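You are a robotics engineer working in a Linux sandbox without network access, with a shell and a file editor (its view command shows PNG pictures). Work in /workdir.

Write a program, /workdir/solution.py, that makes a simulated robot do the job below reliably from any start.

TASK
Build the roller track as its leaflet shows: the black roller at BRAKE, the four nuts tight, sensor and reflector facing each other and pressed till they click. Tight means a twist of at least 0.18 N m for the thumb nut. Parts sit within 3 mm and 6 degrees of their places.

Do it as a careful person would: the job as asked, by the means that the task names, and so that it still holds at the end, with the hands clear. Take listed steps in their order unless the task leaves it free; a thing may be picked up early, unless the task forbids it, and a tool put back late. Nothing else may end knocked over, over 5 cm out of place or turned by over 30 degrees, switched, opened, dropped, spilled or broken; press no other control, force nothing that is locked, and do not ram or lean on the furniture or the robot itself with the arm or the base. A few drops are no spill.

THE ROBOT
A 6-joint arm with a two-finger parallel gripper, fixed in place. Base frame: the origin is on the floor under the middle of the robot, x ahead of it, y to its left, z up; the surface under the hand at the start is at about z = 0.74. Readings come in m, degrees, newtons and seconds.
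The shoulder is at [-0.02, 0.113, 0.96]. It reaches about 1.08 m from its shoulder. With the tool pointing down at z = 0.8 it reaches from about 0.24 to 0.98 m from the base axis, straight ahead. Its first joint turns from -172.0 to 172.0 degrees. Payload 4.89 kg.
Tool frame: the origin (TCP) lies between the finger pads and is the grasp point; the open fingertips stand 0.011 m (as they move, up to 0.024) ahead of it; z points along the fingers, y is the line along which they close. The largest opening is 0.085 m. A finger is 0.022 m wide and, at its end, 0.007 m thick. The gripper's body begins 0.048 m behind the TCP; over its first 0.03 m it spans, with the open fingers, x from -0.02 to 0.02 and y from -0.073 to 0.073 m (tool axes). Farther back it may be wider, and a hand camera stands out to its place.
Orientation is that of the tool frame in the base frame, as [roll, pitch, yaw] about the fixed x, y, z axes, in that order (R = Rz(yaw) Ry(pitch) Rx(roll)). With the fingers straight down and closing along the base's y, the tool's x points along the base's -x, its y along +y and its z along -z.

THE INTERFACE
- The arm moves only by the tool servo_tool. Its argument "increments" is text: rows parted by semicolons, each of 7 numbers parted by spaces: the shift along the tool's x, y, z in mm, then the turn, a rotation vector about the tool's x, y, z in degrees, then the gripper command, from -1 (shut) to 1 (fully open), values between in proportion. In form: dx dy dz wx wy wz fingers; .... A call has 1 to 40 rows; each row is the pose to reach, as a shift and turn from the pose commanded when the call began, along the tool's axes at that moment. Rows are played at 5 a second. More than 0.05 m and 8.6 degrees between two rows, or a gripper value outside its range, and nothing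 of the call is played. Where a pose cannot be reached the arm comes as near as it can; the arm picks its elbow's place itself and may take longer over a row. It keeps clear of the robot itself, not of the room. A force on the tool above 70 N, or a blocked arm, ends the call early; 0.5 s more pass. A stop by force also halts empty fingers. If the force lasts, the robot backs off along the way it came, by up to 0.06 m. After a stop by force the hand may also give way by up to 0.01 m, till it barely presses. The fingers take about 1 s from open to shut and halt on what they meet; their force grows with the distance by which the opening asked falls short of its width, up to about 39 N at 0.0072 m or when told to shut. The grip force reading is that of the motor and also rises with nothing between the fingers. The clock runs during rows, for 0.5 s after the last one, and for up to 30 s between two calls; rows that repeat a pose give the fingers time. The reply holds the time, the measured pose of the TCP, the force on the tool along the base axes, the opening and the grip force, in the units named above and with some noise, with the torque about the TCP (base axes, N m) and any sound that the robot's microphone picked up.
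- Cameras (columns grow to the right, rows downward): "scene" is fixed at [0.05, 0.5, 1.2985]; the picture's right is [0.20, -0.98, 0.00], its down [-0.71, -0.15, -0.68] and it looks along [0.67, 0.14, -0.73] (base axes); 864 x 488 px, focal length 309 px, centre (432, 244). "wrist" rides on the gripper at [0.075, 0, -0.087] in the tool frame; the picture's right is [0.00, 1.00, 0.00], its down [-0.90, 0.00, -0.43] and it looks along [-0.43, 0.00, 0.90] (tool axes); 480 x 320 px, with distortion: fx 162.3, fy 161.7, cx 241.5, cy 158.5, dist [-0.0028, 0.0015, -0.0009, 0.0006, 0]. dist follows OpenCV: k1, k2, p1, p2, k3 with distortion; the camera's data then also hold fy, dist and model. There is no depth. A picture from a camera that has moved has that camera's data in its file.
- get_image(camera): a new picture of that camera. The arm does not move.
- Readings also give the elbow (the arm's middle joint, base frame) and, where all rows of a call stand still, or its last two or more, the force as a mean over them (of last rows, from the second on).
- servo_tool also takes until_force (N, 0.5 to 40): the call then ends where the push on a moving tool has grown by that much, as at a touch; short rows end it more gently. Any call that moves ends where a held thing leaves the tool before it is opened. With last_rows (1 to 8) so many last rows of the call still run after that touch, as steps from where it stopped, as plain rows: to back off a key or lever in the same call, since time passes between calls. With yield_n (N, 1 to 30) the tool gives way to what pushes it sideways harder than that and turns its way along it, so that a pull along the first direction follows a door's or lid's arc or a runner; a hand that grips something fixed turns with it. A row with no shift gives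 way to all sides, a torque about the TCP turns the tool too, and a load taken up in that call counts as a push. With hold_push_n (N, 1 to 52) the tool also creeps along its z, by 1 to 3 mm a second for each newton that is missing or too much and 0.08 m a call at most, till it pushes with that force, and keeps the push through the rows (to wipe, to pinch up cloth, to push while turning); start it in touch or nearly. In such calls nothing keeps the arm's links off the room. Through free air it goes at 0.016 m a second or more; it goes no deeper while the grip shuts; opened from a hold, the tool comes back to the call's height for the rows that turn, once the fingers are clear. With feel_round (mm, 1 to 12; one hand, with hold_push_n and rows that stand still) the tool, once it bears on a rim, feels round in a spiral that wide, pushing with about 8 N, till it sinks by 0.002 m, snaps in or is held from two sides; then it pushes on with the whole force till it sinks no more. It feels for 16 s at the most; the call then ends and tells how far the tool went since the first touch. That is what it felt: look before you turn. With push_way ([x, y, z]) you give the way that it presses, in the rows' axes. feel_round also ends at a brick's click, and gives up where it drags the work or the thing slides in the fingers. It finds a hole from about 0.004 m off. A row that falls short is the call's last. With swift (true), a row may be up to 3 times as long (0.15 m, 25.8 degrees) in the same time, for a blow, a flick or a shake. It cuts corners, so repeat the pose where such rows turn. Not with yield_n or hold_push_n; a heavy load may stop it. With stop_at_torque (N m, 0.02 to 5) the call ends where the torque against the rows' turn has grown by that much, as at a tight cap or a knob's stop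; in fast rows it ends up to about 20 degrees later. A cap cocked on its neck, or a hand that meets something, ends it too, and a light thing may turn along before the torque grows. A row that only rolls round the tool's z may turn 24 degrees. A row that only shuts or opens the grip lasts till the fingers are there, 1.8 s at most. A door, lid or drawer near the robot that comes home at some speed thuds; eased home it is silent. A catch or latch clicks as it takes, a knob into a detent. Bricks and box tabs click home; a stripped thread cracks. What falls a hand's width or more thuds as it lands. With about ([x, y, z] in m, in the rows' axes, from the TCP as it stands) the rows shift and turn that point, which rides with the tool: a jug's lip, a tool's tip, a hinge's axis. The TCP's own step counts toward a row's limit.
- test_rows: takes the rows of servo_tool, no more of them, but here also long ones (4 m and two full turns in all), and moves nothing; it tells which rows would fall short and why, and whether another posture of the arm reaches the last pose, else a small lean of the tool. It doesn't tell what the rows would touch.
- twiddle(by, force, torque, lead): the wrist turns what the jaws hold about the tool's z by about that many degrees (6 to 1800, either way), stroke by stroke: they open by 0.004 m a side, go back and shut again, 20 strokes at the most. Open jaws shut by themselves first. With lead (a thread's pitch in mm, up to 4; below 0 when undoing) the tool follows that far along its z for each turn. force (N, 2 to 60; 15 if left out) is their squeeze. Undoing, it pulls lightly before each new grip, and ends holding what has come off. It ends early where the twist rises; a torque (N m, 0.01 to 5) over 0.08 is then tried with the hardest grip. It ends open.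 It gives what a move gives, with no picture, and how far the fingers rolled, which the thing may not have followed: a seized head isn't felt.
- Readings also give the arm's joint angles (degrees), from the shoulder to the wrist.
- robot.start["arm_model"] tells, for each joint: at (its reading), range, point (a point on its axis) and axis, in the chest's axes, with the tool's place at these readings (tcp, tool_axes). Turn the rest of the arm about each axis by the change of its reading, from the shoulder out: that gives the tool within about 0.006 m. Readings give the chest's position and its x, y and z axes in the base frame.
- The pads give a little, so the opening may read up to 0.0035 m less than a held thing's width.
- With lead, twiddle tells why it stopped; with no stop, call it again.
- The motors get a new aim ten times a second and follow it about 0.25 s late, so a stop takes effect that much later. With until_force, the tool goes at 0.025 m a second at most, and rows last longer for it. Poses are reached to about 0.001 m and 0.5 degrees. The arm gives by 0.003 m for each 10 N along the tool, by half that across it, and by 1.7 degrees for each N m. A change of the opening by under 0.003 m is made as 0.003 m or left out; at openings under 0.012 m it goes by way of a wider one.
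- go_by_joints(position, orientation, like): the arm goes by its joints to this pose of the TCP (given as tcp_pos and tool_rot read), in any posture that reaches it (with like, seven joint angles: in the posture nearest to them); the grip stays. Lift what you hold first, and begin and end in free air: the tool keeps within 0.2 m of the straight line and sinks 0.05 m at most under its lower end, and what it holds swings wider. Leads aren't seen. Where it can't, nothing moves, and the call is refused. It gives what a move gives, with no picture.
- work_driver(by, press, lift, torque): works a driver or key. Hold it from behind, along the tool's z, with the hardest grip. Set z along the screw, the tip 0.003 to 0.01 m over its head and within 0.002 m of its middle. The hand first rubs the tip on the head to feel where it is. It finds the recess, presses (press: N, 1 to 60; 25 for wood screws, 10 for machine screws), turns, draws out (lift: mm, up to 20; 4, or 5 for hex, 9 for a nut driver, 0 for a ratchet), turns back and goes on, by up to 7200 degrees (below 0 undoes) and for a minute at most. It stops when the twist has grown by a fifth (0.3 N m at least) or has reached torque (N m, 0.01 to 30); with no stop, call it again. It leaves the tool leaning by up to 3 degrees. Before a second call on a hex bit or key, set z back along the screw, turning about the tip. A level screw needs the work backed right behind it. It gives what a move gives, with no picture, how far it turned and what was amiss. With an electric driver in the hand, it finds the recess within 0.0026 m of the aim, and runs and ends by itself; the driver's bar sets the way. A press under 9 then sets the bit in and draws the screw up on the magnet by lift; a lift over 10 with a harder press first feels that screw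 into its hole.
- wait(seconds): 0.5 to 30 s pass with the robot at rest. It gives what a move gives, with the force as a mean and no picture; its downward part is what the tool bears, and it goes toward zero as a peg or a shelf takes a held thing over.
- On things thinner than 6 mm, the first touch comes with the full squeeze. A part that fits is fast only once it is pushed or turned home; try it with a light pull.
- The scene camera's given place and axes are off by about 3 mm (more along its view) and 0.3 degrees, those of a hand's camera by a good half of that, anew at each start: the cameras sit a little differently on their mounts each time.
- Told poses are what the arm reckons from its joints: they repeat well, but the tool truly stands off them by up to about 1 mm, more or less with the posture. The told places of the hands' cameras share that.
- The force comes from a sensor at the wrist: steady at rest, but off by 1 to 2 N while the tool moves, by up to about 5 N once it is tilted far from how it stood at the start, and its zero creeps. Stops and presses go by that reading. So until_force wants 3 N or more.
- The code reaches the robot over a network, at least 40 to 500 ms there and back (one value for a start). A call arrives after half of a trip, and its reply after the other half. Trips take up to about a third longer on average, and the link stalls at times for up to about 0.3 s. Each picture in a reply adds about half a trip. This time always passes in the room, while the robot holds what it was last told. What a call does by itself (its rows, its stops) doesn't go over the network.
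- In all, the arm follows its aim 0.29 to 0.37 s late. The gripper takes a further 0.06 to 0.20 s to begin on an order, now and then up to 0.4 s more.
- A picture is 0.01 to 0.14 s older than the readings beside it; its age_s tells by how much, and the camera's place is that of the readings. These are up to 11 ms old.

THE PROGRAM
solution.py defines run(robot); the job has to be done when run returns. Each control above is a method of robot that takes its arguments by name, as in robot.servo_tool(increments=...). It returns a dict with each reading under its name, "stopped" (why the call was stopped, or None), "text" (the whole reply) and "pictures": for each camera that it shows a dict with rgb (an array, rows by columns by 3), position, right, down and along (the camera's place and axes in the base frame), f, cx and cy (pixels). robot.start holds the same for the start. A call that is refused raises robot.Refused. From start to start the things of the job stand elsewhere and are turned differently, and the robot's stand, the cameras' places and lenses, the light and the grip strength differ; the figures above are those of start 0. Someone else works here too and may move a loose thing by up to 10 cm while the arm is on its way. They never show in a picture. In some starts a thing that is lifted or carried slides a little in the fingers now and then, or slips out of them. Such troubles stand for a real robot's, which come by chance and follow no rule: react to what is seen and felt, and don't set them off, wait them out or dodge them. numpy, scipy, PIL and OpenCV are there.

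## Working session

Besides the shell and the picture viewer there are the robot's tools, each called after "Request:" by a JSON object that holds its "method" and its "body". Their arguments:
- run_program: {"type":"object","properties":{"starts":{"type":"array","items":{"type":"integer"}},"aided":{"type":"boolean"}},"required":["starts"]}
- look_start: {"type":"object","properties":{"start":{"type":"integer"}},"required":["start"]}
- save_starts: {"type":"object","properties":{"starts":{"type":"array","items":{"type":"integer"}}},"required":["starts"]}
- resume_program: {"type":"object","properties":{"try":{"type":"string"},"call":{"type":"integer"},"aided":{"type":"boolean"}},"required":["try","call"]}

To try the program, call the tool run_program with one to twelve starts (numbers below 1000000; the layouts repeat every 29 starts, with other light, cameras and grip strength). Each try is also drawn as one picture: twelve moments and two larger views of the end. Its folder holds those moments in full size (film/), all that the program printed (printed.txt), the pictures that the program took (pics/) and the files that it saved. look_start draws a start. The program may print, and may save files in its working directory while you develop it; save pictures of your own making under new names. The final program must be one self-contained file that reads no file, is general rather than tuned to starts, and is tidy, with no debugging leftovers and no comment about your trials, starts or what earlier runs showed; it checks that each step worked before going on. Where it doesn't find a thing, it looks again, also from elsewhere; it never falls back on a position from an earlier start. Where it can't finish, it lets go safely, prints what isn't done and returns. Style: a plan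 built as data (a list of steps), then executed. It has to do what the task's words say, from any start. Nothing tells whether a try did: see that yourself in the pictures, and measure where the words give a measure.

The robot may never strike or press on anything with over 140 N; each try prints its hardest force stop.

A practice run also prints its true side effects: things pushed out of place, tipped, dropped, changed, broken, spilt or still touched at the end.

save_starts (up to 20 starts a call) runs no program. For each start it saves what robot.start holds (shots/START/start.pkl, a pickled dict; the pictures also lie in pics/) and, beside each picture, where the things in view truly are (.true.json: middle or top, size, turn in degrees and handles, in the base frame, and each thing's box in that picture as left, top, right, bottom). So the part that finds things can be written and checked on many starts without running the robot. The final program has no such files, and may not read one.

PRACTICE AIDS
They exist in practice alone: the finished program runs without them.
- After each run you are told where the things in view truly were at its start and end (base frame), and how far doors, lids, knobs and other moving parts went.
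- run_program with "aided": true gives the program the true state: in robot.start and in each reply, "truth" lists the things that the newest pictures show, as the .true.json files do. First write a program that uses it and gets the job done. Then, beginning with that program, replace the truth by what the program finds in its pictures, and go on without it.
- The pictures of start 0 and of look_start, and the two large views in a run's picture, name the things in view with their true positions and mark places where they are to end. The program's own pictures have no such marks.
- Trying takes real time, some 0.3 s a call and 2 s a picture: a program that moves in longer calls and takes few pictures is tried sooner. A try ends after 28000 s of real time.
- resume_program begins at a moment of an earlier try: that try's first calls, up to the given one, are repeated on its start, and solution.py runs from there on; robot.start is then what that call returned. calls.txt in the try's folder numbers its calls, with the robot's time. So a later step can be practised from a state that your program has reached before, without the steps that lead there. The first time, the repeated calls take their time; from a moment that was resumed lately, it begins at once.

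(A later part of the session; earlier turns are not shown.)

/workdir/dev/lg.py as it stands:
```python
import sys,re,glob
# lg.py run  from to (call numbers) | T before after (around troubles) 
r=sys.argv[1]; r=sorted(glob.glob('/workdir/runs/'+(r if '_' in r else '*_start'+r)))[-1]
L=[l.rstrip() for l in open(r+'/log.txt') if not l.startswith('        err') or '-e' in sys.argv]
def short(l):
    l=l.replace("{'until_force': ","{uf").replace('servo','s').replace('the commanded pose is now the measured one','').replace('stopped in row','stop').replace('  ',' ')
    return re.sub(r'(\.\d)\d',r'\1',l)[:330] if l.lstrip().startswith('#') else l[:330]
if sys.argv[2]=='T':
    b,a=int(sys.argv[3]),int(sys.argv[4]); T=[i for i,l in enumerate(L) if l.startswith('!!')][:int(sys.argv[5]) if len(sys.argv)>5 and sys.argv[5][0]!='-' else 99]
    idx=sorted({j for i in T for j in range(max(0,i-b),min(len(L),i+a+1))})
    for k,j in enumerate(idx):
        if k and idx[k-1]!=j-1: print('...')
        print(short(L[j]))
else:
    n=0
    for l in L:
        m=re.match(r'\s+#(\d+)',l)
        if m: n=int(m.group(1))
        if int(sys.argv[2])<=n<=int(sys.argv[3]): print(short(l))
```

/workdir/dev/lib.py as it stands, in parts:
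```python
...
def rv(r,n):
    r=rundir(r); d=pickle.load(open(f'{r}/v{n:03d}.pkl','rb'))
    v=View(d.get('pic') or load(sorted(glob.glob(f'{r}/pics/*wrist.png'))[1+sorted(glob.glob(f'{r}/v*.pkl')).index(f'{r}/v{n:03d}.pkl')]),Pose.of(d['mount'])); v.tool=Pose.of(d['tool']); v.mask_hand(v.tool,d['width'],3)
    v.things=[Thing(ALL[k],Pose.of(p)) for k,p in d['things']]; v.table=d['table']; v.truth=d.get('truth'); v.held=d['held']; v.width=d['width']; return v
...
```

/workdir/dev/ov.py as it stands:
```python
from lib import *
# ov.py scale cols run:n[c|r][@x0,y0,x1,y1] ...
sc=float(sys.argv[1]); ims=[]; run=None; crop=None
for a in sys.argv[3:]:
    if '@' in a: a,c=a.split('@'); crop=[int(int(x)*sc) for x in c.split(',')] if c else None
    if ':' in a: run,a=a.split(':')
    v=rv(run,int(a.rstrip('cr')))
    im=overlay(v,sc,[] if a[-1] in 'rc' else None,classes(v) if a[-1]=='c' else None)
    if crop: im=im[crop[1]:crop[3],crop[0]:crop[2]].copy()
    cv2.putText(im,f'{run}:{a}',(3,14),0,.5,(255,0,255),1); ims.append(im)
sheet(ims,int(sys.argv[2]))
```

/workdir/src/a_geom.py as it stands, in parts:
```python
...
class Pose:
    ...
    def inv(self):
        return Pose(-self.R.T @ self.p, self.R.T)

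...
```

View /workdir/dev/c.png

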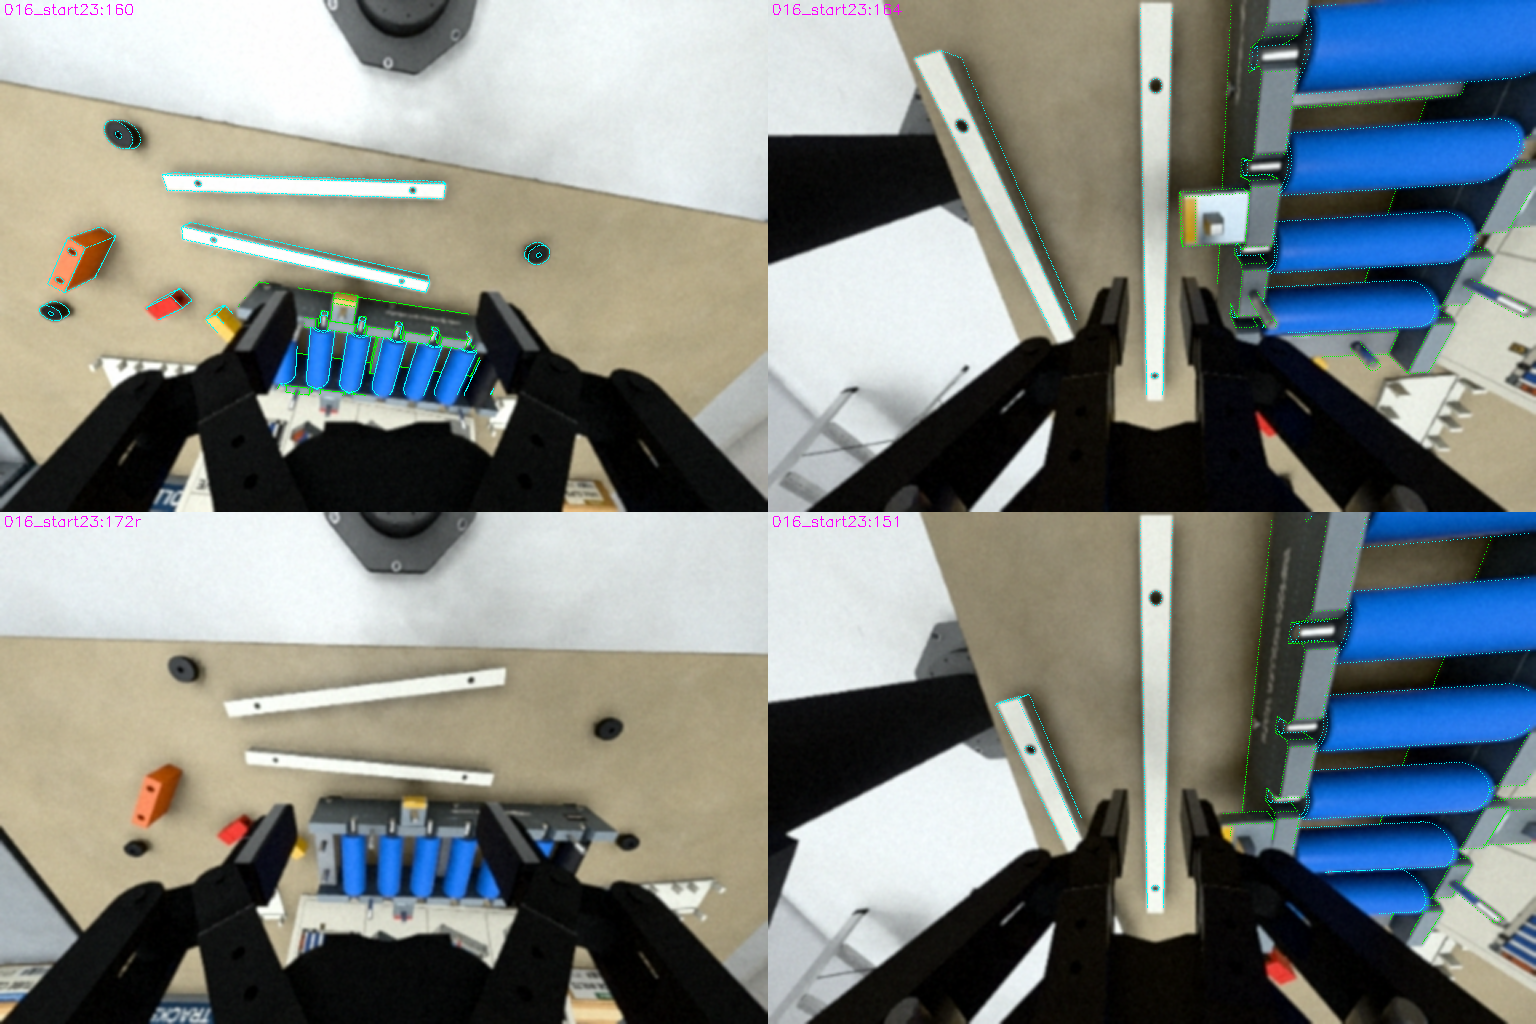

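```bash
cd /workdir/runs; for r in 01[2-6]_*; do echo "$r: $(grep -h '^!!' $r/log.txt | cut -c12-70 | sort | uniq -c | tr -s ' ' | tr '\n' ';')  $(grep -c 'gone: [a-z]' $r/log.txt) gone; $(tail -1 $r/log.txt)"; done; cat ../dev/lib.py; cd ../dev; python3 st.py 016 | tail -30
```

```text
012_start6:   0 gone; END 1.6 2 0.55467101
012_start7:   0 gone; END 2.1 2 0.55481924
012_start8:   0 gone; END 2.9 2 0.55352956
012_start9:   0 gone; END 2.1 2 0.57845992
013_start6:  4 no reflector is to be seen; 1 the arm didn't get where it was sent;  46 gone; END 595.6 261 31.888754563
013_start7:  4 no reflector is to be seen; 1 the arm didn't get where it was sent;  78 gone; END 692.6 281 34.260855589
013_start8:  5 the reflector can't be got at;  11 gone; END 141.3 60 19.145941754
014_start10:   3 gone; END 235.3 123 7.296584427
014_start11:  1 stopped in row 8: the held thing left the tool; the command;  0 gone; END 374.3 179 16.051363746
014_start8:  1 the fingers missed the sensor;  7 gone; END 713.5 272 29.50132489
015_start12:  1 the black roller isn't where it was; 6 the blue roller can't be got at;  1 gone; END 239.6 130 28.761806071
015_start13:  2 stopped in row 7: the held thing left the tool; the command;  1 gone; END 1533.3 460 33.285349966
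015_start14:  2 stopped in row 7: the held thing left the tool; the command; 1 the blue roller doesn't go home;  3 gone; END 1772.1 541 41.553112447
015_start15:  1 the fingers met something at the reflector;  1 gone; END 1503.6 452 32.228334483
015_start16:  3 the thumb nut sits badly in the fingers;  0 gone; END 1590.1 488 33.051370738
015_start17:  2 the sensor can't be got at;  6 gone; END 1569.9 486 35.344532809
016_start18:  1 stopped in row 7: the held thing left the tool; the command;  2 gone; END 1593.3 484 37.551395
016_start19:   0 gone; END 1704.2 456 35.351173052
016_start20:   0 gone; END 1609.5 452 34.162660405
016_start21:   0 gone; END 1508.6 436 30.022468957
016_start22:   0 gone; END 1690.0 486 43.565427357
016_start23:  6 the fingers met something at the guide rail;  1 gone; END 447.8 218 22.976102003
import glob,pickle,json,time,sys,os
os.environ['OPENBLAS_NUM_THREADS']='1'
from PIL import Image
exec(''.join(open(f).read() for f in sorted(glob.glob('/workdir/src/[a-y]_*.py'))))
np.set_printoptions(precision=2,suppress=True,linewidth=170)
def load(f):
    if f.endswith('.png'):
        p=json.load(open(f[:-4]+'.json')); p['rgb']=np.array(Image.open(f).convert('RGB')); return p
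    d=pickle.load(open(f,'rb')); return d['pictures']['wrist']
def toolof(d): return Pose(1000*np.array(d['tcp_pos']),Rotation.from_euler('xyz',d['tool_rot'],degrees=True).as_matrix())
_d=pickle.load(open('/workdir/shots/0/start.pkl','rb')); M0=toolof(_d).inv*View(_d['pictures']['wrist']).told
def wv(f,mount=Pose(),w=85,grow=4):
    v=View(load(f),mount); v.tool=v.told*M0.inv; v.mask_hand(v.tool,w,grow); return v
PAL=dict(table=(120,110,60),grey=(110,120,140),white=(255,255,255),dark=(0,0,0),blue=(0,0,255),red=(255,0,0),orange=(255,130,0),yellow=(255,255,0))
def classes(v):
    im=np.full(v.rgb.shape,(200,0,200),np.uint8)
    for k,c in PAL.items(): im[v.colours[k]]=c
    im[~v.free]//=2; im[~v.free,1]+=60
    return im
def draw(v,items,sc=2,im=None):
    im=cv2.resize(v.rgb.clip(0,255).astype(np.uint8) if im is None else im,None,fx=sc,fy=sc,interpolation=cv2.INTER_CUBIC)
    for shape,pose in items:
        e=pose.inv(v.eye.p); P,_=shape.edges(e); P=P[~shape.hides(e,P)]
        for p in np.rint((v.project(pose(P))+.5)*sc-.5).astype(int):
            if 0<=p[0]<im.shape[1] and 0<=p[1]<im.shape[0]: im[p[1],p[0]]=(0,255,0)
    return im
def sheet(ims,cols,name='c'):
    H=max(i.shape[0] for i in ims);W=max(i.shape[1] for i in ims)
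    ims=[np.pad(i,((0,H-i.shape[0]),(0,W-i.shape[1]),(0,0))) for i in ims]
    while len(ims)%cols: ims.append(ims[0]*0)
    Image.fromarray(np.vstack([np.hstack(ims[i:i+cols]) for i in range(0,len(ims),cols)])).save(f'/workdir/dev/{name}.png')
ALL={k.name:k for k in KINDS+[TRACK]}
def rundir(r): return sorted(glob.glob(f'/workdir/runs/{r}'))[-1] if '_' in r else sorted(glob.glob(f'/workdir/runs/*_start{r}'))[-1]
def rv(r,n):
    r=rundir(r); d=pickle.load(open(f'{r}/v{n:03d}.pkl','rb'))
    v=View(d.get('pic') or load(sorted(glob.glob(f'{r}/pics/*wrist.png'))[1+sorted(glob.glob(f'{r}/v*.pkl')).index(f'{r}/v{n:03d}.pkl')]),Pose.of(d['mount'])); v.tool=Pose.of(d['tool']); v.mask_hand(v.tool,d['width'],3)
    v.things=[Thing(ALL[k],Pose.of(p)) for k,p in d['things']]; v.table=d['table']; v.truth=d.get('truth'); v.held=d['held']; v.width=d['width']; return v
def overlay(v,sc,things=None,im=None):
    things=v.things if things is None else things
    im=cv2.resize(v.rgb.clip(0,255).astype(np.uint8) if im is None else im,None,fx=sc,fy=sc,interpolation=cv2.INTER_CUBIC)
    for t in things:
        e=t.pose.inv(v.eye.p); P,_=t.kind.shape.edges(e); P=t.pose(P[~t.kind.shape.hides(e,P)])
        P=P[v.at(v.free,P)]
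        for o in things:
            if o is not t and len(P): P=P[~o.kind.shape.hides(o.pose.inv(v.eye.p),o.pose.inv(P))]
        for p in np.rint((v.project(P)+.5)*sc-.5).astype(int):
            if 0<=p[0]<im.shape[1] and 0<=p[1]<im.shape[0]: im[p[1],p[0]]=(0,255,0) if t.kind is TRACK else (0,255,255)
    return im
frame black roller         n12 med 0.88 low 0.83(20#46) 0.84(20#38) 0.85(23#30)
frame blue roller          n76 med 0.85 low 0.76(20#90) 0.76(20#152) 0.76(21#136)
frame bring frame within r n1 med 0.86 low 0.86(20#28)
frame click reflector home n10 med 0.84 low 0.80(19#380) 0.80(21#375) 0.80(21#357)
frame click sensor home    n10 med 0.86 low 0.80(21#435) 0.82(20#451) 0.83(19#455)
frame end stop             n10 med 0.86 low 0.82(19#336) 0.83(20#318) 0.84(19#329)
frame rail                 n32 med 0.94 low 0.78(20#170) 0.80(19#166) 0.80(20#188)
frame reflector            n10 med 0.81 low 0.78(21#348) 0.80(18#399) 0.80(21#355)
frame sensor               n10 med 0.89 low 0.84(19#432) 0.85(19#439) 0.87(20#424)
frame start nut            n40 med 0.88 low 0.75(19#217) 0.76(22#287) 0.77(21#297)
frame tighten nut          n40 med 0.86 low 0.75(19#228) 0.76(18#334) 0.77(20#299)
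held black roller         n12 med 0.96 low 0.88(19#28) 0.90(18#28) 0.93(22#30) col [0.92 0.92 0.93] max|off| [1.7 0.9 2.3 0.  0.6 0.2] z 0.7
held blue roller          n75 med 0.91 low 0.67(20#71) 0.74(20#73) 0.78(21#119) col [0.68 0.68 0.74] max|off| [1.9 0.9 2.2 0.  2.3 0.4] z 0.2
held end stop             n10 med 1.00 low 0.98(20#318) 0.98(22#315) 1.00(19#327) col [0.93 0.93 0.96] max|off| [0.9 0.8 0.9 0.  0.2 0.2] z 0.5
held rail                 n27 med 0.94 low 0.87(21#153) 0.88(19#154) 0.89(21#171) col [0.78 0.81 0.84] max|off| [10.8  0.9  6.   0.   4.8  0.3] z 1.7
held reflector            n20 med 0.91 low 0.70(22#341) 0.84(18#397) 0.85(20#362) col [0.71 0.72 0.72] max|off| [3.7 0.8 2.2 0.  8.8 0.1] z 0.3
held sensor               n22 med 0.94 low 0.86(21#410) 0.88(20#405) 0.88(20#422) col [0.74 0.78 0.78] max|off| [1.9 1.  1.  0.  8.2 0.5] z 0.4
held start nut            n42 med 0.63 low 0.37(21#267) 0.44(20#226) 0.46(20#196) col [0.85 0.86 0.87] max|off| [1.6 0.6 0.3 0.  0.  0. ] z 0.2
shows black roller         n6 med 0.78 low 0.59(20#46) 0.65(23#38) 0.76(19#38) col [0.95 0.95 0.95] max|off| [0.4 1.5 1.1 0.6 0.  0.3] z 0.5
shows blue roller          n36 med 0.95 low 0.86(22#107) 0.86(22#90) 0.89(19#74) col [0.77 0.81 0.93] max|off| [1.1 2.3 2.3 1.2 0.  0.6] z -0.7
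shows click reflector home n5 med 0.89 low 0.71(18#424) 0.88(19#397) 0.89(22#406) col [0.75 0.79 0.79] max|off| [0.5 0.2 1.  0.7 0.3 0.1] z -0.5
shows click sensor home    n5 med 0.80 low 0.70(19#455) 0.77(20#451) 0.80(18#483) col [0.9  0.91 0.94] max|off| [0.6 0.3 1.8 0.8 1.  0.4] z 1.1
shows end stop             n5 med 0.99 low 0.98(19#336) 0.98(22#325) 0.99(21#334) col [0.96 0.97 0.97] max|off| [0.6 0.8 1.5 0.8 1.5 0.4] z -0.5
shows rail                 n10 med 1.00 low 0.98(18#177) 0.99(19#166) 0.99(21#163) col [0.94 0.95 0.96] max|off| [0.8 0.2 2.4 0.  0.4 0.1] z 1.0
shows reflector            n5 med 0.75 low 0.69(19#378) 0.74(21#355) 0.75(20#370) col [0.8  0.83 0.84] max|off| [0.2 0.5 2.2 0.7 0.4 0.2] z -1.2
shows sensor               n5 med 0.87 low 0.71(19#439) 0.81(20#434) 0.87(18#466) col [0.93 0.94 0.95] max|off| [0.6 1.6 1.2 1.3 1.  0.2] z 0.5
shows start nut            n20 med 0.92 low 0.84(20#267) 0.86(19#278) 0.87(18#272) col [0.74 0.75 0.76] max|off| [0.9 1.  1.3 0.1 0.3 0. ] z -0.6
shows tighten nut          n20 med 0.90 low 0.75(18#283) 0.79(19#319) 0.84(19#228) col [0.73 0.74 0.75] max|off| [0.6 0.6 1.  0.2 0.4 0. ] z -0.4
```

```bash
cd /workdir/runs; grep -H 'gone: [a-z]' 01[5-6]_*/log.txt | cut -c1-230; for r in 016_start19 016_start21; do echo $r; awk '/== put on guide rail 1/,/== start thumb nut 1/' $r/log.txt | grep -E 'held|==|route' ; done
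```

```text
015_start12/log.txt:  observe 0.1s 16 new: black roller[-310   45   19]0.89(0.94, 0.86, 1.0) gone: black roller[-316   46   15]0.82(0.86, 1.0, 1.0)
015_start13/log.txt:  observe 0.1s 13 new: sensor[ 243 -111   11]0.63(0.99, 0.6, 0.75) gone: sensor[ 246 -110   13]0.54(0.85, 0.81, 0.75)
015_start14/log.txt:  observe 0.1s 16 new: blue roller[-243  -39   20]0.67(0.96, 0.75, 0.66) gone: blue roller[-246  -37   16]0.82(0.87, 1.0, 1.0)
015_start14/log.txt:  observe 0.2s 2 new: reflector[  -8 -230   22]0.66(0.78, 0.6, 1.0) gone: reflector[   0 -220   22]0.00()
015_start14/log.txt:  observe 0.1s 1 new: gone: black roller[ 288 -328   20]0.60(0.9, 0.63, 0.69)
015_start15/log.txt:  observe 0.1s 14 new: gone: blue roller[-289   74   17]1.00(0.82, 0.98, 1.0)
015_start17/log.txt:  observe 0.3s 16 new: blue roller[252  40  19]0.68(0.9, 1.0, 0.5) blue roller[315  54  16]0.62(0.9, 0.86, 0.5) blue roller[374  63  18]0.69(0.85, 0.8, 0.72) blue roller[-398   92   19]0.69(0.97, 0.98, 0.5) thu
015_start17/log.txt:  observe 0.3s 16 new: sensor[ 250 -196   11]0.81(0.44, 1.0, 1.0) gone: sensor[ 234 -196   11]0.57(0.47, 0.61, 1.0)
015_start17/log.txt:  observe 0.1s 1 new: gone: sensor[ 248 -196   11]0.85(0.44, 1.0, 1.0)
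015_start17/log.txt:  observe 0.1s 1 new: sensor[ 246 -196    9]0.57(0.46, 0.63, 1.0) gone: sensor[ 249 -196   10]0.79(0.91, 0.78, 1.0)
015_start17/log.txt:  observe 0.1s 1 new: sensor[ 232 -199   11]0.56(0.49, 0.6, 1.0) gone: sensor[ 249 -197   11]0.79(0.98, 0.89, 1.0)
015_start17/log.txt:  observe 0.1s 1 new: sensor[ 249 -196   11]0.74(0.55, 0.84, 1.0) gone: sensor[ 232 -199   11]0.56(0.49, 0.6, 1.0)
016_start18/log.txt:  observe 0.1s 2 new: reflector[ 260 -226   11]0.90(0.9, 0.9, 1.0) gone: reflector[ 304 -180   11]1.00(0.81, 1.0, 1.0)
016_start18/log.txt:  observe 0.2s 2 new: reflector[ 241 -246   11]0.91(0.74, 1.0, 1.0) gone: reflector[ 260 -226   11]0.90(0.9, 0.9, 1.0)
016_start23/log.txt:  observe 0.5s 9 new: guide rail[ 109 -117    8]0.90(0.7, 1.0, 1.0) gone: guide rail[  37 -138    8]1.00(0.87, 1.0, 1.0)
016_start19
== put on guide rail 1
 route 0.1s guide rail [ -39. -161.    8.] [(0, 98, 0), (0, 84, 0)]
  held 0.88 0.93 [1.14 -0.87 -0.21 -0.00 0.73 0.13]
  held 0.91 0.94 [1.12 -0.86 -0.27 -0.00 0.76 0.10]
== put on guide rail 2
 route 0.0s guide rail [  63. -257.    8.] [(0, 73, 0), (0, 83, 0)]
  held 0.94 0.91 [0.95 -0.86 0.01 -0.00 0.16 -0.06]
  held 0.95 0.91 [0.92 -0.84 -0.07 -0.00 0.23 -0.05]
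   #182 t435 servo {'hold_push_n': 12, 'feel_round': 3, 'push_way': [0.003490651415223732, -1.222980050563649e-16, 0.9999939076577904]} 5 p [-25.09 -60.06 102.99] F [-0.4 -0.   0.9] w 15.9 the tool went since the first touch: [-0.0013, -0.0002, -0.0121]|stopped in row 5: it sank and bears again, or is held from two sides; the commanded pose is now the measured one
  held 1.0 0.91 [1.01 -0.83 -0.13 -0.00 0.28 0.00]
   #193 t460 servo {'hold_push_n': 12, 'feel_round': 3, 'push_way': [0.003490651415223732, -0.0034906301489806817, 0.9999878153526972]} 5 p [-25.02 -59.90 86.69] F [-0.9 -0.4  0.9] w 15.9 the tool went since the first touch: [0.0002, 0.0, -0.0163]|stopped in row 5: it sank and bears again, or is held from two sides; the commanded pose is now the measured one
== start thumb nut 1
016_start21
== put on guide rail 1
 route 0.1s guide rail [ -71. -157.    7.] [(0, 92, 0), (0, 81, 0)]
  held 0.91 0.9 [0.41 -0.32 2.92 -0.00 2.17 -0.03]
  held 0.87 0.89 [0.30 -0.49 0.05 -0.00 0.20 0.10]
   #159 t334 servo {'hold_push_n': 12, 'feel_round': 3, 'push_way': [0.006981260297961553, -0.001745285833477191, 0.9999741076557993]} 5 p [-26.39 59.72 85.80] F [ 0.1 -0.8  1.4] w 16.0 the tool went since the first touch: [-0.0008, -0.0003, -0.0111]|stopped in row 5: it sank and bears again, or is held from two sides; the commanded pose is now the measured one
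== put on guide rail 2
 route 0.0s guide rail [ -89. -218.    7.] [(0, 85, 0), (0, 79, 0)]
  held 0.89 0.89 [-0.04 -0.30 3.05 -0.01 1.80 0.01]
  held 0.93 0.89 [-0.12 -0.28 2.96 -0.01 1.92 0.01]
== start thumb nut 1
```

```bash
cd /workdir/dev; python3 lg.py 016_start19 172 197 | cut -c1-200 | sed 's/push_way.*}/}/'; for r in 016_start18 016_start20 016_start22; do echo $r; awk '/== put on guide rail 1/,/== start thumb nut 1/' ../runs/$r/log.txt | grep -E '^  held|==|route|feel' | sed 's/push_way.*}/}/' | cut -c1-170; done
```

```text
  #172 t413 s 1 p [45.7 -255.7 26.9] F [-0.5 -0.6 0.3] w 15.9
  #173 t416 s 8 p [44.6 -255.4 76.3] F [ 0.2 -0.1 -1.7] w 15.9
  #174 picture
 held 0.94 0.91 [0.95 -0.86 0.01 -0.00 0.16 -0.06]
 insert guide rail
  #175 t420 s 11 p [-25.3 -59.2 130.4] F [ 0.1 -0.4 -0.7] w 15.9
  #176 picture
 held 0.95 0.91 [0.92 -0.84 -0.07 -0.00 0.23 -0.05]
 frame 0.89 [529.51 592.42 -40.16]
  #177 t423 s 4 p [-25.5 -59.3 123.5] F [ 0.1 -0.4 -0.6] w 15.9
  #178 t424 s 3 p [-25.7 -59.1 120.8] F [ 0.4 -0.7 -0.7] w 15.9
  #179 t426 s 3 p [-24.3 -59.1 117.4] F [ 0.2 -0.4 -1. ] w 15.9
  #180 t428 s {uf6} 24 p [-24.4 -59.1 115.0] F [0. 0. 0.1] w 15.9 stop 6: touch
  #181 t430 s {uf6} 22 p [-24.4 -59.1 115.0] F [0.3 0.1 0.4] w 15.9 stop 4: touch
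  #182 t435 s {'hold_push_n': 12, 'feel_round': 3, '} 5 p [-25.0 -60.0 102.9] F [-0.4 -0.  0.9] w 15.9 the tool went since the
  #183 t437 s {uf6} 14 p [-25.0 -60.0 102.9] F [-0.3 -0.3 0.7] w 15.9 stop 4: touch
  #184 t439 s {uf6} 14 p [-25.0 -60.0 102.9] F [-0.3 -0.1 0.7] w 15.9 stop 4: touch
  #185 t442 s 11 p [-25.0 -59.9 130.2] F [-0. -0.3 -1.2] w 15.9
  #186 t443 s 2 p [-25.4 -59.3 130.6] F [ 0.3 -0.2 -1.3] w 15.9
  #187 picture
 held 1.0 0.91 [1.01 -0.83 -0.13 -0.00 0.28 0.00]
 frame 0.91 [529.53 592.37 -40.13]
  #188 t446 s 4 p [-25.3 -59.2 123.4] F [ 0.1 -0.2 -0.5] w 15.9
  #189 t448 s 3 p [-25.0 -58.7 120.1] F [-0. -0.4 -0.4] w 15.9
  #190 t449 s 2 p [-24.8 -58.7 116.8] F [-0. -0.3 -0.6] w 15.9
  #191 t453 s {uf6} 23 p [-25.1 -59.8 102.9] F [-0.4 -1.1 0.1] w 15.9 stop 14: touch
  #192 t455 s {uf6} 14 p [-25.1 -60.1 102.9] F [-0.1 -0.6 0.2] w 15.9 stop 4: touch
  #193 t460 s {'hold_push_n': 12, 'feel_round': 3, '} 5 p [-25.0 -59.9 86.6] F [-0.9 -0.4 0.9] w 15.9 the tool went since the 
  #194 t462 s {uf6} 3 p [-24.9 -59.9 86.6] F [-0.1 -0.6 0.3] w 15.9 stop 3: touch
  #195 t464 s {uf6} 3 p [-24.9 -59.9 86.6] F [-0.2 -0.4 0.2] w 15.9 stop 3: touch
  #196 t466 s 1 p [-24.9 -59.9 86.6] F [-0.1 -0.7 0. ] w 22.0
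  #197 t468 s 9 p [-25.0 -59.8 156.3] F [-0.1 -0.8 -0.4] w 22.0
 check guide rail
016_start18
== put on guide rail 1
 route 0.1s guide rail [   2. -176.    8.] [(0, 95, 0), (0, 90, 0)]
  held 0.91 0.89 [1.13 0.25 0.04 0.00 0.29 0.27]
  held 0.91 0.9 [1.11 0.23 -0.06 0.00 0.31 0.25]
== put on guide rail 2
 route 0.0s guide rail [ -74. -228.    8.] [(0, 103, 0), (0, 90, 0)]
  held 0.92 0.9 [6.53 0.33 0.41 0.00 -0.44 -0.12]
  held 0.92 0.86 [6.58 0.34 0.32 0.00 -0.48 -0.08]
   #193 t395 servo {'hold_push_n': 12, 'feel_round': 3, '} 5 p [-19.95 -63.82 114.48] F [ 1.8 -0.4  8.3] w 16.1 the tool went since the first touch: [-0.0023, -0.0017, -0
  held 0.9 0.85 [-0.28 0.30 5.35 0.01 3.59 0.07]
  held 0.96 0.81 [10.76 0.29 2.28 -0.00 1.03 0.10]
  held 0.99 0.84 [10.76 0.29 2.36 -0.00 1.11 0.10]
   #208 t430 servo {'hold_push_n': 12, 'feel_round': 3, '} 5 p [-13.63 -61.91 114.28] F [2.2 0.5 7.7] w 16.1 the tool went since the first touch: [0.0006, -0.003, -0.0009
  held 0.96 0.84 [-0.07 0.25 4.93 0.00 4.81 0.13]
  held 0.94 0.78 [-0.07 0.23 4.96 0.00 4.81 0.15]
== start thumb nut 1
016_start20
== put on guide rail 1
 route 0.1s guide rail [ -29. -161.    8.] [(0, 76, 0), (0, 79, 0)]
  held 1.0 0.92 [0.85 -0.45 0.16 -0.00 -0.32 0.01]
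  held 1.0 0.92 [0.76 -0.49 0.07 -0.00 -0.14 0.05]
== put on guide rail 2
 route 0.0s guide rail [ -31. -215.    8.] [(0, 78, 0), (0, 77, 0)]
  held 1.0 0.9 [1.14 -0.45 0.05 -0.00 -0.16 0.09]
  held 1.0 0.91 [1.12 -0.42 0.01 -0.00 -0.09 0.09]
== start thumb nut 1
016_start22
== put on guide rail 1
 route 0.1s guide rail [ -85. -136.    8.] [(0, 82, 0), (0, 79, 0)]
  held 0.92 0.88 [0.06 -0.45 5.79 0.01 4.20 -0.22]
  held 0.94 0.87 [-0.10 -0.58 0.12 -0.00 0.06 -0.11]
  held 0.99 0.9 [-0.11 -0.58 0.14 -0.00 0.13 -0.10]
   #163 t359 servo {'hold_push_n': 12, 'feel_round': 3, '} 5 p [-27.69 59.17 85.73] F [1.5 8.5 5.2] w 16.4 the tool went since the first touch: [-0.0022, 0.0002, -0.0008]
== put on guide rail 2
 route 0.1s guide rail [ -56. -212.    8.] [(0, 82, 0), (0, 77, 0)]
  held 0.94 0.87 [0.09 -0.45 5.95 -0.01 3.87 -0.12]
  held 0.93 0.86 [0.06 -0.42 5.93 -0.01 3.97 -0.12]
   #183 t400 servo {'hold_push_n': 12, 'feel_round': 3, '} 5 p [-25.98 -60.39 87.03] F [-0.5 -0.9  1.8] w 16.0 the tool went since the first touch: [0.0005, -0.0014, -0.0
== start thumb nut 1
```

```bash
cd /workdir/dev; python3 lg.py 016_start18 180 222 | cut -c1-150 | sed 's/push_way.*}/}/' | grep -v ' s [0-9]* p'; ls ../runs/016_start18/v1[89]* ../runs/016_start18/v2[01]*
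```

```text
  #181 t361 s {uf6} 10 p [-90.4 -227.0 38.2] F [ 0.3 -0.  0.2] w 26.0
  #182 t363 s {uf6} 7 p [-89.8 -228.0 27.0] F [-0.1 -0.5 0.1] w 26.0
  #185 picture
 held 0.92 0.9 [6.53 0.33 0.41 0.00 -0.44 -0.12]
 insert guide rail
  #187 picture
 held 0.92 0.86 [6.58 0.34 0.32 0.00 -0.48 -0.08]
 frame 0.93 [468.50 602.88 -42.29]
  #191 t376 s {uf6} 24 p [-19.6 -61.0 114.8] F [0.4 0.1 0.4] w 16.1 stop 6: touch
  #192 t378 s {uf6} 22 p [-19.6 -61.0 114.8] F [0.1 0.1 0.2] w 16.1 stop 4: touch
  #193 t395 s {'hold_push_n': 12, 'feel_round': 3, '} 5 p [-19.9 -63.8 114.4
  #194 t397 s {uf6} 21 p [-20.1 -64.8 114.6] F [ 0.6 -0.  0. ] w 16.1 stop 4: touch
  #195 t398 s {uf6} 22 p [-20.9 -64.6 114.6] F [ 0.3 -0.1 -0.4] w 16.1 stop 4: touch
  #198 picture
 held 0.9 0.85 [-0.28 0.30 5.35 0.01 3.59 0.07]
 frame 0.98 [468.48 602.88 -42.27]
  #200 picture
 held 0.96 0.81 [10.76 0.29 2.28 -0.00 1.03 0.10]
 frame 0.95 [468.43 602.74 -42.30]
  #202 picture
 held 0.99 0.84 [10.76 0.29 2.36 -0.00 1.11 0.10]
 frame 0.95 [468.14 602.72 -42.29]
  #206 t411 s {uf6} 24 p [-15.6 -60.5 115.2] F [-0.3 -0.7 -0.7] w 16.1 stop 7: touch
  #207 t413 s {uf6} 21 p [-15.7 -60.1 114.8] F [-0.4 -0.8 0.3] w 16.1 stop 4: touch
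  #208 t430 s {'hold_push_n': 12, 'feel_round': 3, '} 5 p [-13.6 -61.9 114.2] 
  #209 t432 s {uf6} 20 p [-13.6 -61.9 114.2] F [ 0.2 -0.4 0.1] w 16.1 stop 4: touch
  #210 t433 s {uf6} 20 p [-14.0 -62.1 114.2] F [-0.1 0. -0.1] w 16.1 stop 4: touch
  #213 picture
 held 0.96 0.84 [-0.07 0.25 4.93 0.00 4.81 0.13]
 frame 0.95 [468.16 602.94 -42.30]
  #215 picture
 held 0.94 0.78 [-0.07 0.23 4.96 0.00 4.81 0.15]
 frame 0.94 [468.05 602.80 -42.32]
  #219 t448 s {uf6} 24 p [-27.7 -60.5 92.1] F [ 0.6 -0.5 0.3] w 16.1 stop 23: touch
  #220 t450 s {uf6} 5 p [-27.7 -60.1 91.4] F [ 0.1 -1.4 -0.4] w 16.1 stop 5: touch
 check guide rail
../runs/016_start18/v185.pkl
../runs/016_start18/v187.pkl
../runs/016_start18/v198.pkl
../runs/016_start18/v200.pkl
../runs/016_start18/v202.pkl
../runs/016_start18/v213.pkl
../runs/016_start18/v215.pkl
```

```bash
cd /workdir/dev; rm -f c.png; python3 ov.py 2.6 4 016_start18:185@170,0,320,320 016_start18:198 016_start18:202 016_start18:215; python3 - <<'E'
from lib import *
for n in (185,187,198,200,202,213,215):
    v=rv('016_start18',n)
    print(n,[ (t['name'],) for t in v.truth['wrist']] if isinstance(v.truth,dict) and n==185 else '')
    T=v.truth if not isinstance(v.truth,dict) else v.truth['wrist']
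    for t in T:
        if 'rail' in t['name']: print('  ',t if n==185 else '', v.tool.inv(1000*np.array(t.get('middle',[0,0,0]))))
    print('   est', v.tool.inv(v.things[-1].pose.p))
E
```

```text
185 
   {'name': 'guide rail', 'centre': [0.26, 0.482, 0.797], 'size': [0.3, 0.016, 0.016], 'yaw': 132.0, 'tilt': 0, 'foot_top_z': [0.788, 0.806]} [-201.13 -518.1   815.13]
   {'name': 'guide rail', 'centre': [0.502, 0.653, 0.808], 'size': [0.3, 0.016, 0.016], 'yaw': -42.0, 'tilt': 0, 'foot_top_z': [0.8, 0.816]} [-201.13 -518.1   815.13]
   est [-11.47   0.33  19.11]
187 
    [ -89.77 -699.29  871.15]
    [ -89.77 -699.29  871.15]
   est [-11.42   0.34  19.02]
198 
    [ -83.59 -700.99  871.24]
    [ -83.59 -700.99  871.24]
   est [-18.28   0.3   24.05]
200 
    [ -41.31 -697.42  881.04]
    [ -41.31 -697.42  881.04]
   est [-7.24  0.29 20.98]
202 
    [ -55.14 -703.53  872.77]
    [ -55.14 -703.53  872.77]
   est [-7.24  0.29 21.06]
213 
    [ -56.16 -700.23  874.4 ]
    [ -56.16 -700.23  874.4 ]
   est [-18.07   0.25  23.63]
215 
    [ -14.94 -695.67  881.96]
    [ -14.94 -695.67  881.96]
   est [-18.07   0.23  23.66]
```

View /workdir/dev/c.png

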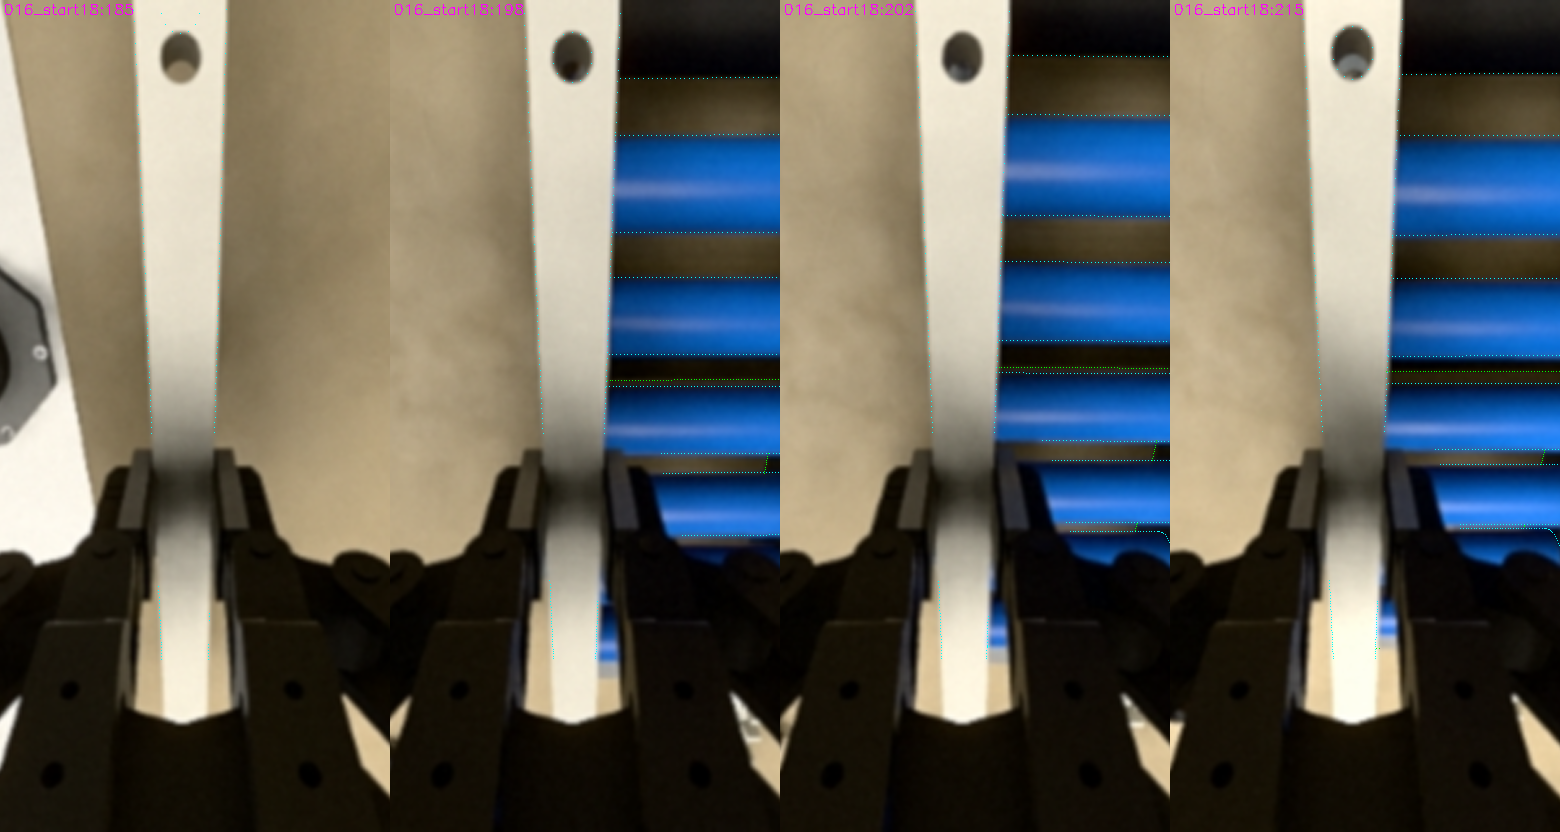

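```bash
cd /workdir/runs; for f in $(grep -l 'left the tool' */log.txt); do awk -v f=$f '/^==/{s=$0} /^!!.*left the tool/{print f, s}' $f; done; ls -d * | wc -l; cat ../dev/t18.py; cat ../dev/ed.py
```

```text
010_start2/log.txt == mount reflector
010_start2/log.txt == mount reflector
010_start3/log.txt == mount blue roller 3
014_start11/log.txt == put on the reflector
015_start13/log.txt == lay in the blue roller 6
015_start13/log.txt == put on the reflector
015_start14/log.txt == lay in the blue roller 1
015_start14/log.txt == lay in the blue roller 5
016_start18/log.txt == lay in the blue roller 5
42
# edge bias: fits with free height, against truth, for mounted / held / loose things and the frame
from lib import *
import collections
S=collections.defaultdict(list)
for r in sys.argv[1:]:
    L=open(rundir(r)+'/log.txt').read().split('\n')
    for i,l in enumerate(L):
        mode=l.split()[0] if l.strip() else ''
        if mode not in('shows','held'): continue
        n=int([x for x in L[max(i-4,0):i] if 'picture' in x][-1].split()[0][1:]); v=rv(r,n)
        if mode=='held': t=v.things[-1]; others=[]
        else:
            c=v.ground([v.centre],v.table+60)[0]; M=[t for t in v.things[1:] if t.pose.p[2]>v.table+40]
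            if not M: continue
            t=M[-1]; others=[o for o in v.things if o is not t]
        key=t.kind.name.split()[-1]; tr=[x for x in v.truth if key in x['name']]
        if not tr: continue
        c=min((1000*np.array(x['centre']) for x in tr),key=lambda c:np.linalg.norm(c-t.pose.p))
        if np.linalg.norm(c-t.pose.p)>7: continue
        if t.kind is SENSOR: c=c-0*t.pose.R[:,1]
        p,a,_=fit([v],t.kind.shape,Pose(c,t.pose.R),(2,2,2,1,1,1) if mode=='shows' else t.kind.play,v.tool.R,others=others)
        S[mode,t.kind.name].append(np.r_[v.tool.R.T@(p.p-c),a])
        F=v.things[0]
        if mode=='shows':
            p,a,_=fit([v],FRAME,F.pose,(5,5,3,.02,.02,.5),others=v.things[1:]); S['frame','z'].append(np.r_[F.pose.inv(p.p),a])
for k in sorted(S):
    A=np.array(S[k]); print(f'{k[0]:5s} {k[1]:12s} {len(A):3d} mean',A.mean(0),'sd',A.std(0),'min',A[:,3].min().round(2))
def sub(p,*pairs):
    p='/workdir/src/'+p; s=open(p).read()
    for a,b in zip(pairs[::2],pairs[1::2]):
        assert s.count(a)>=1,(p,a); s=s.replace(a,b)
    open(p,'w').write(s)
def repl(p,start,end,new):
    p='/workdir/src/'+p; s=open(p).read(); i=s.index(start); j=s.index(end,i+len(start)) if end else len(s)
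    open(p,'w').write(s[:i]+new+s[j:])
```

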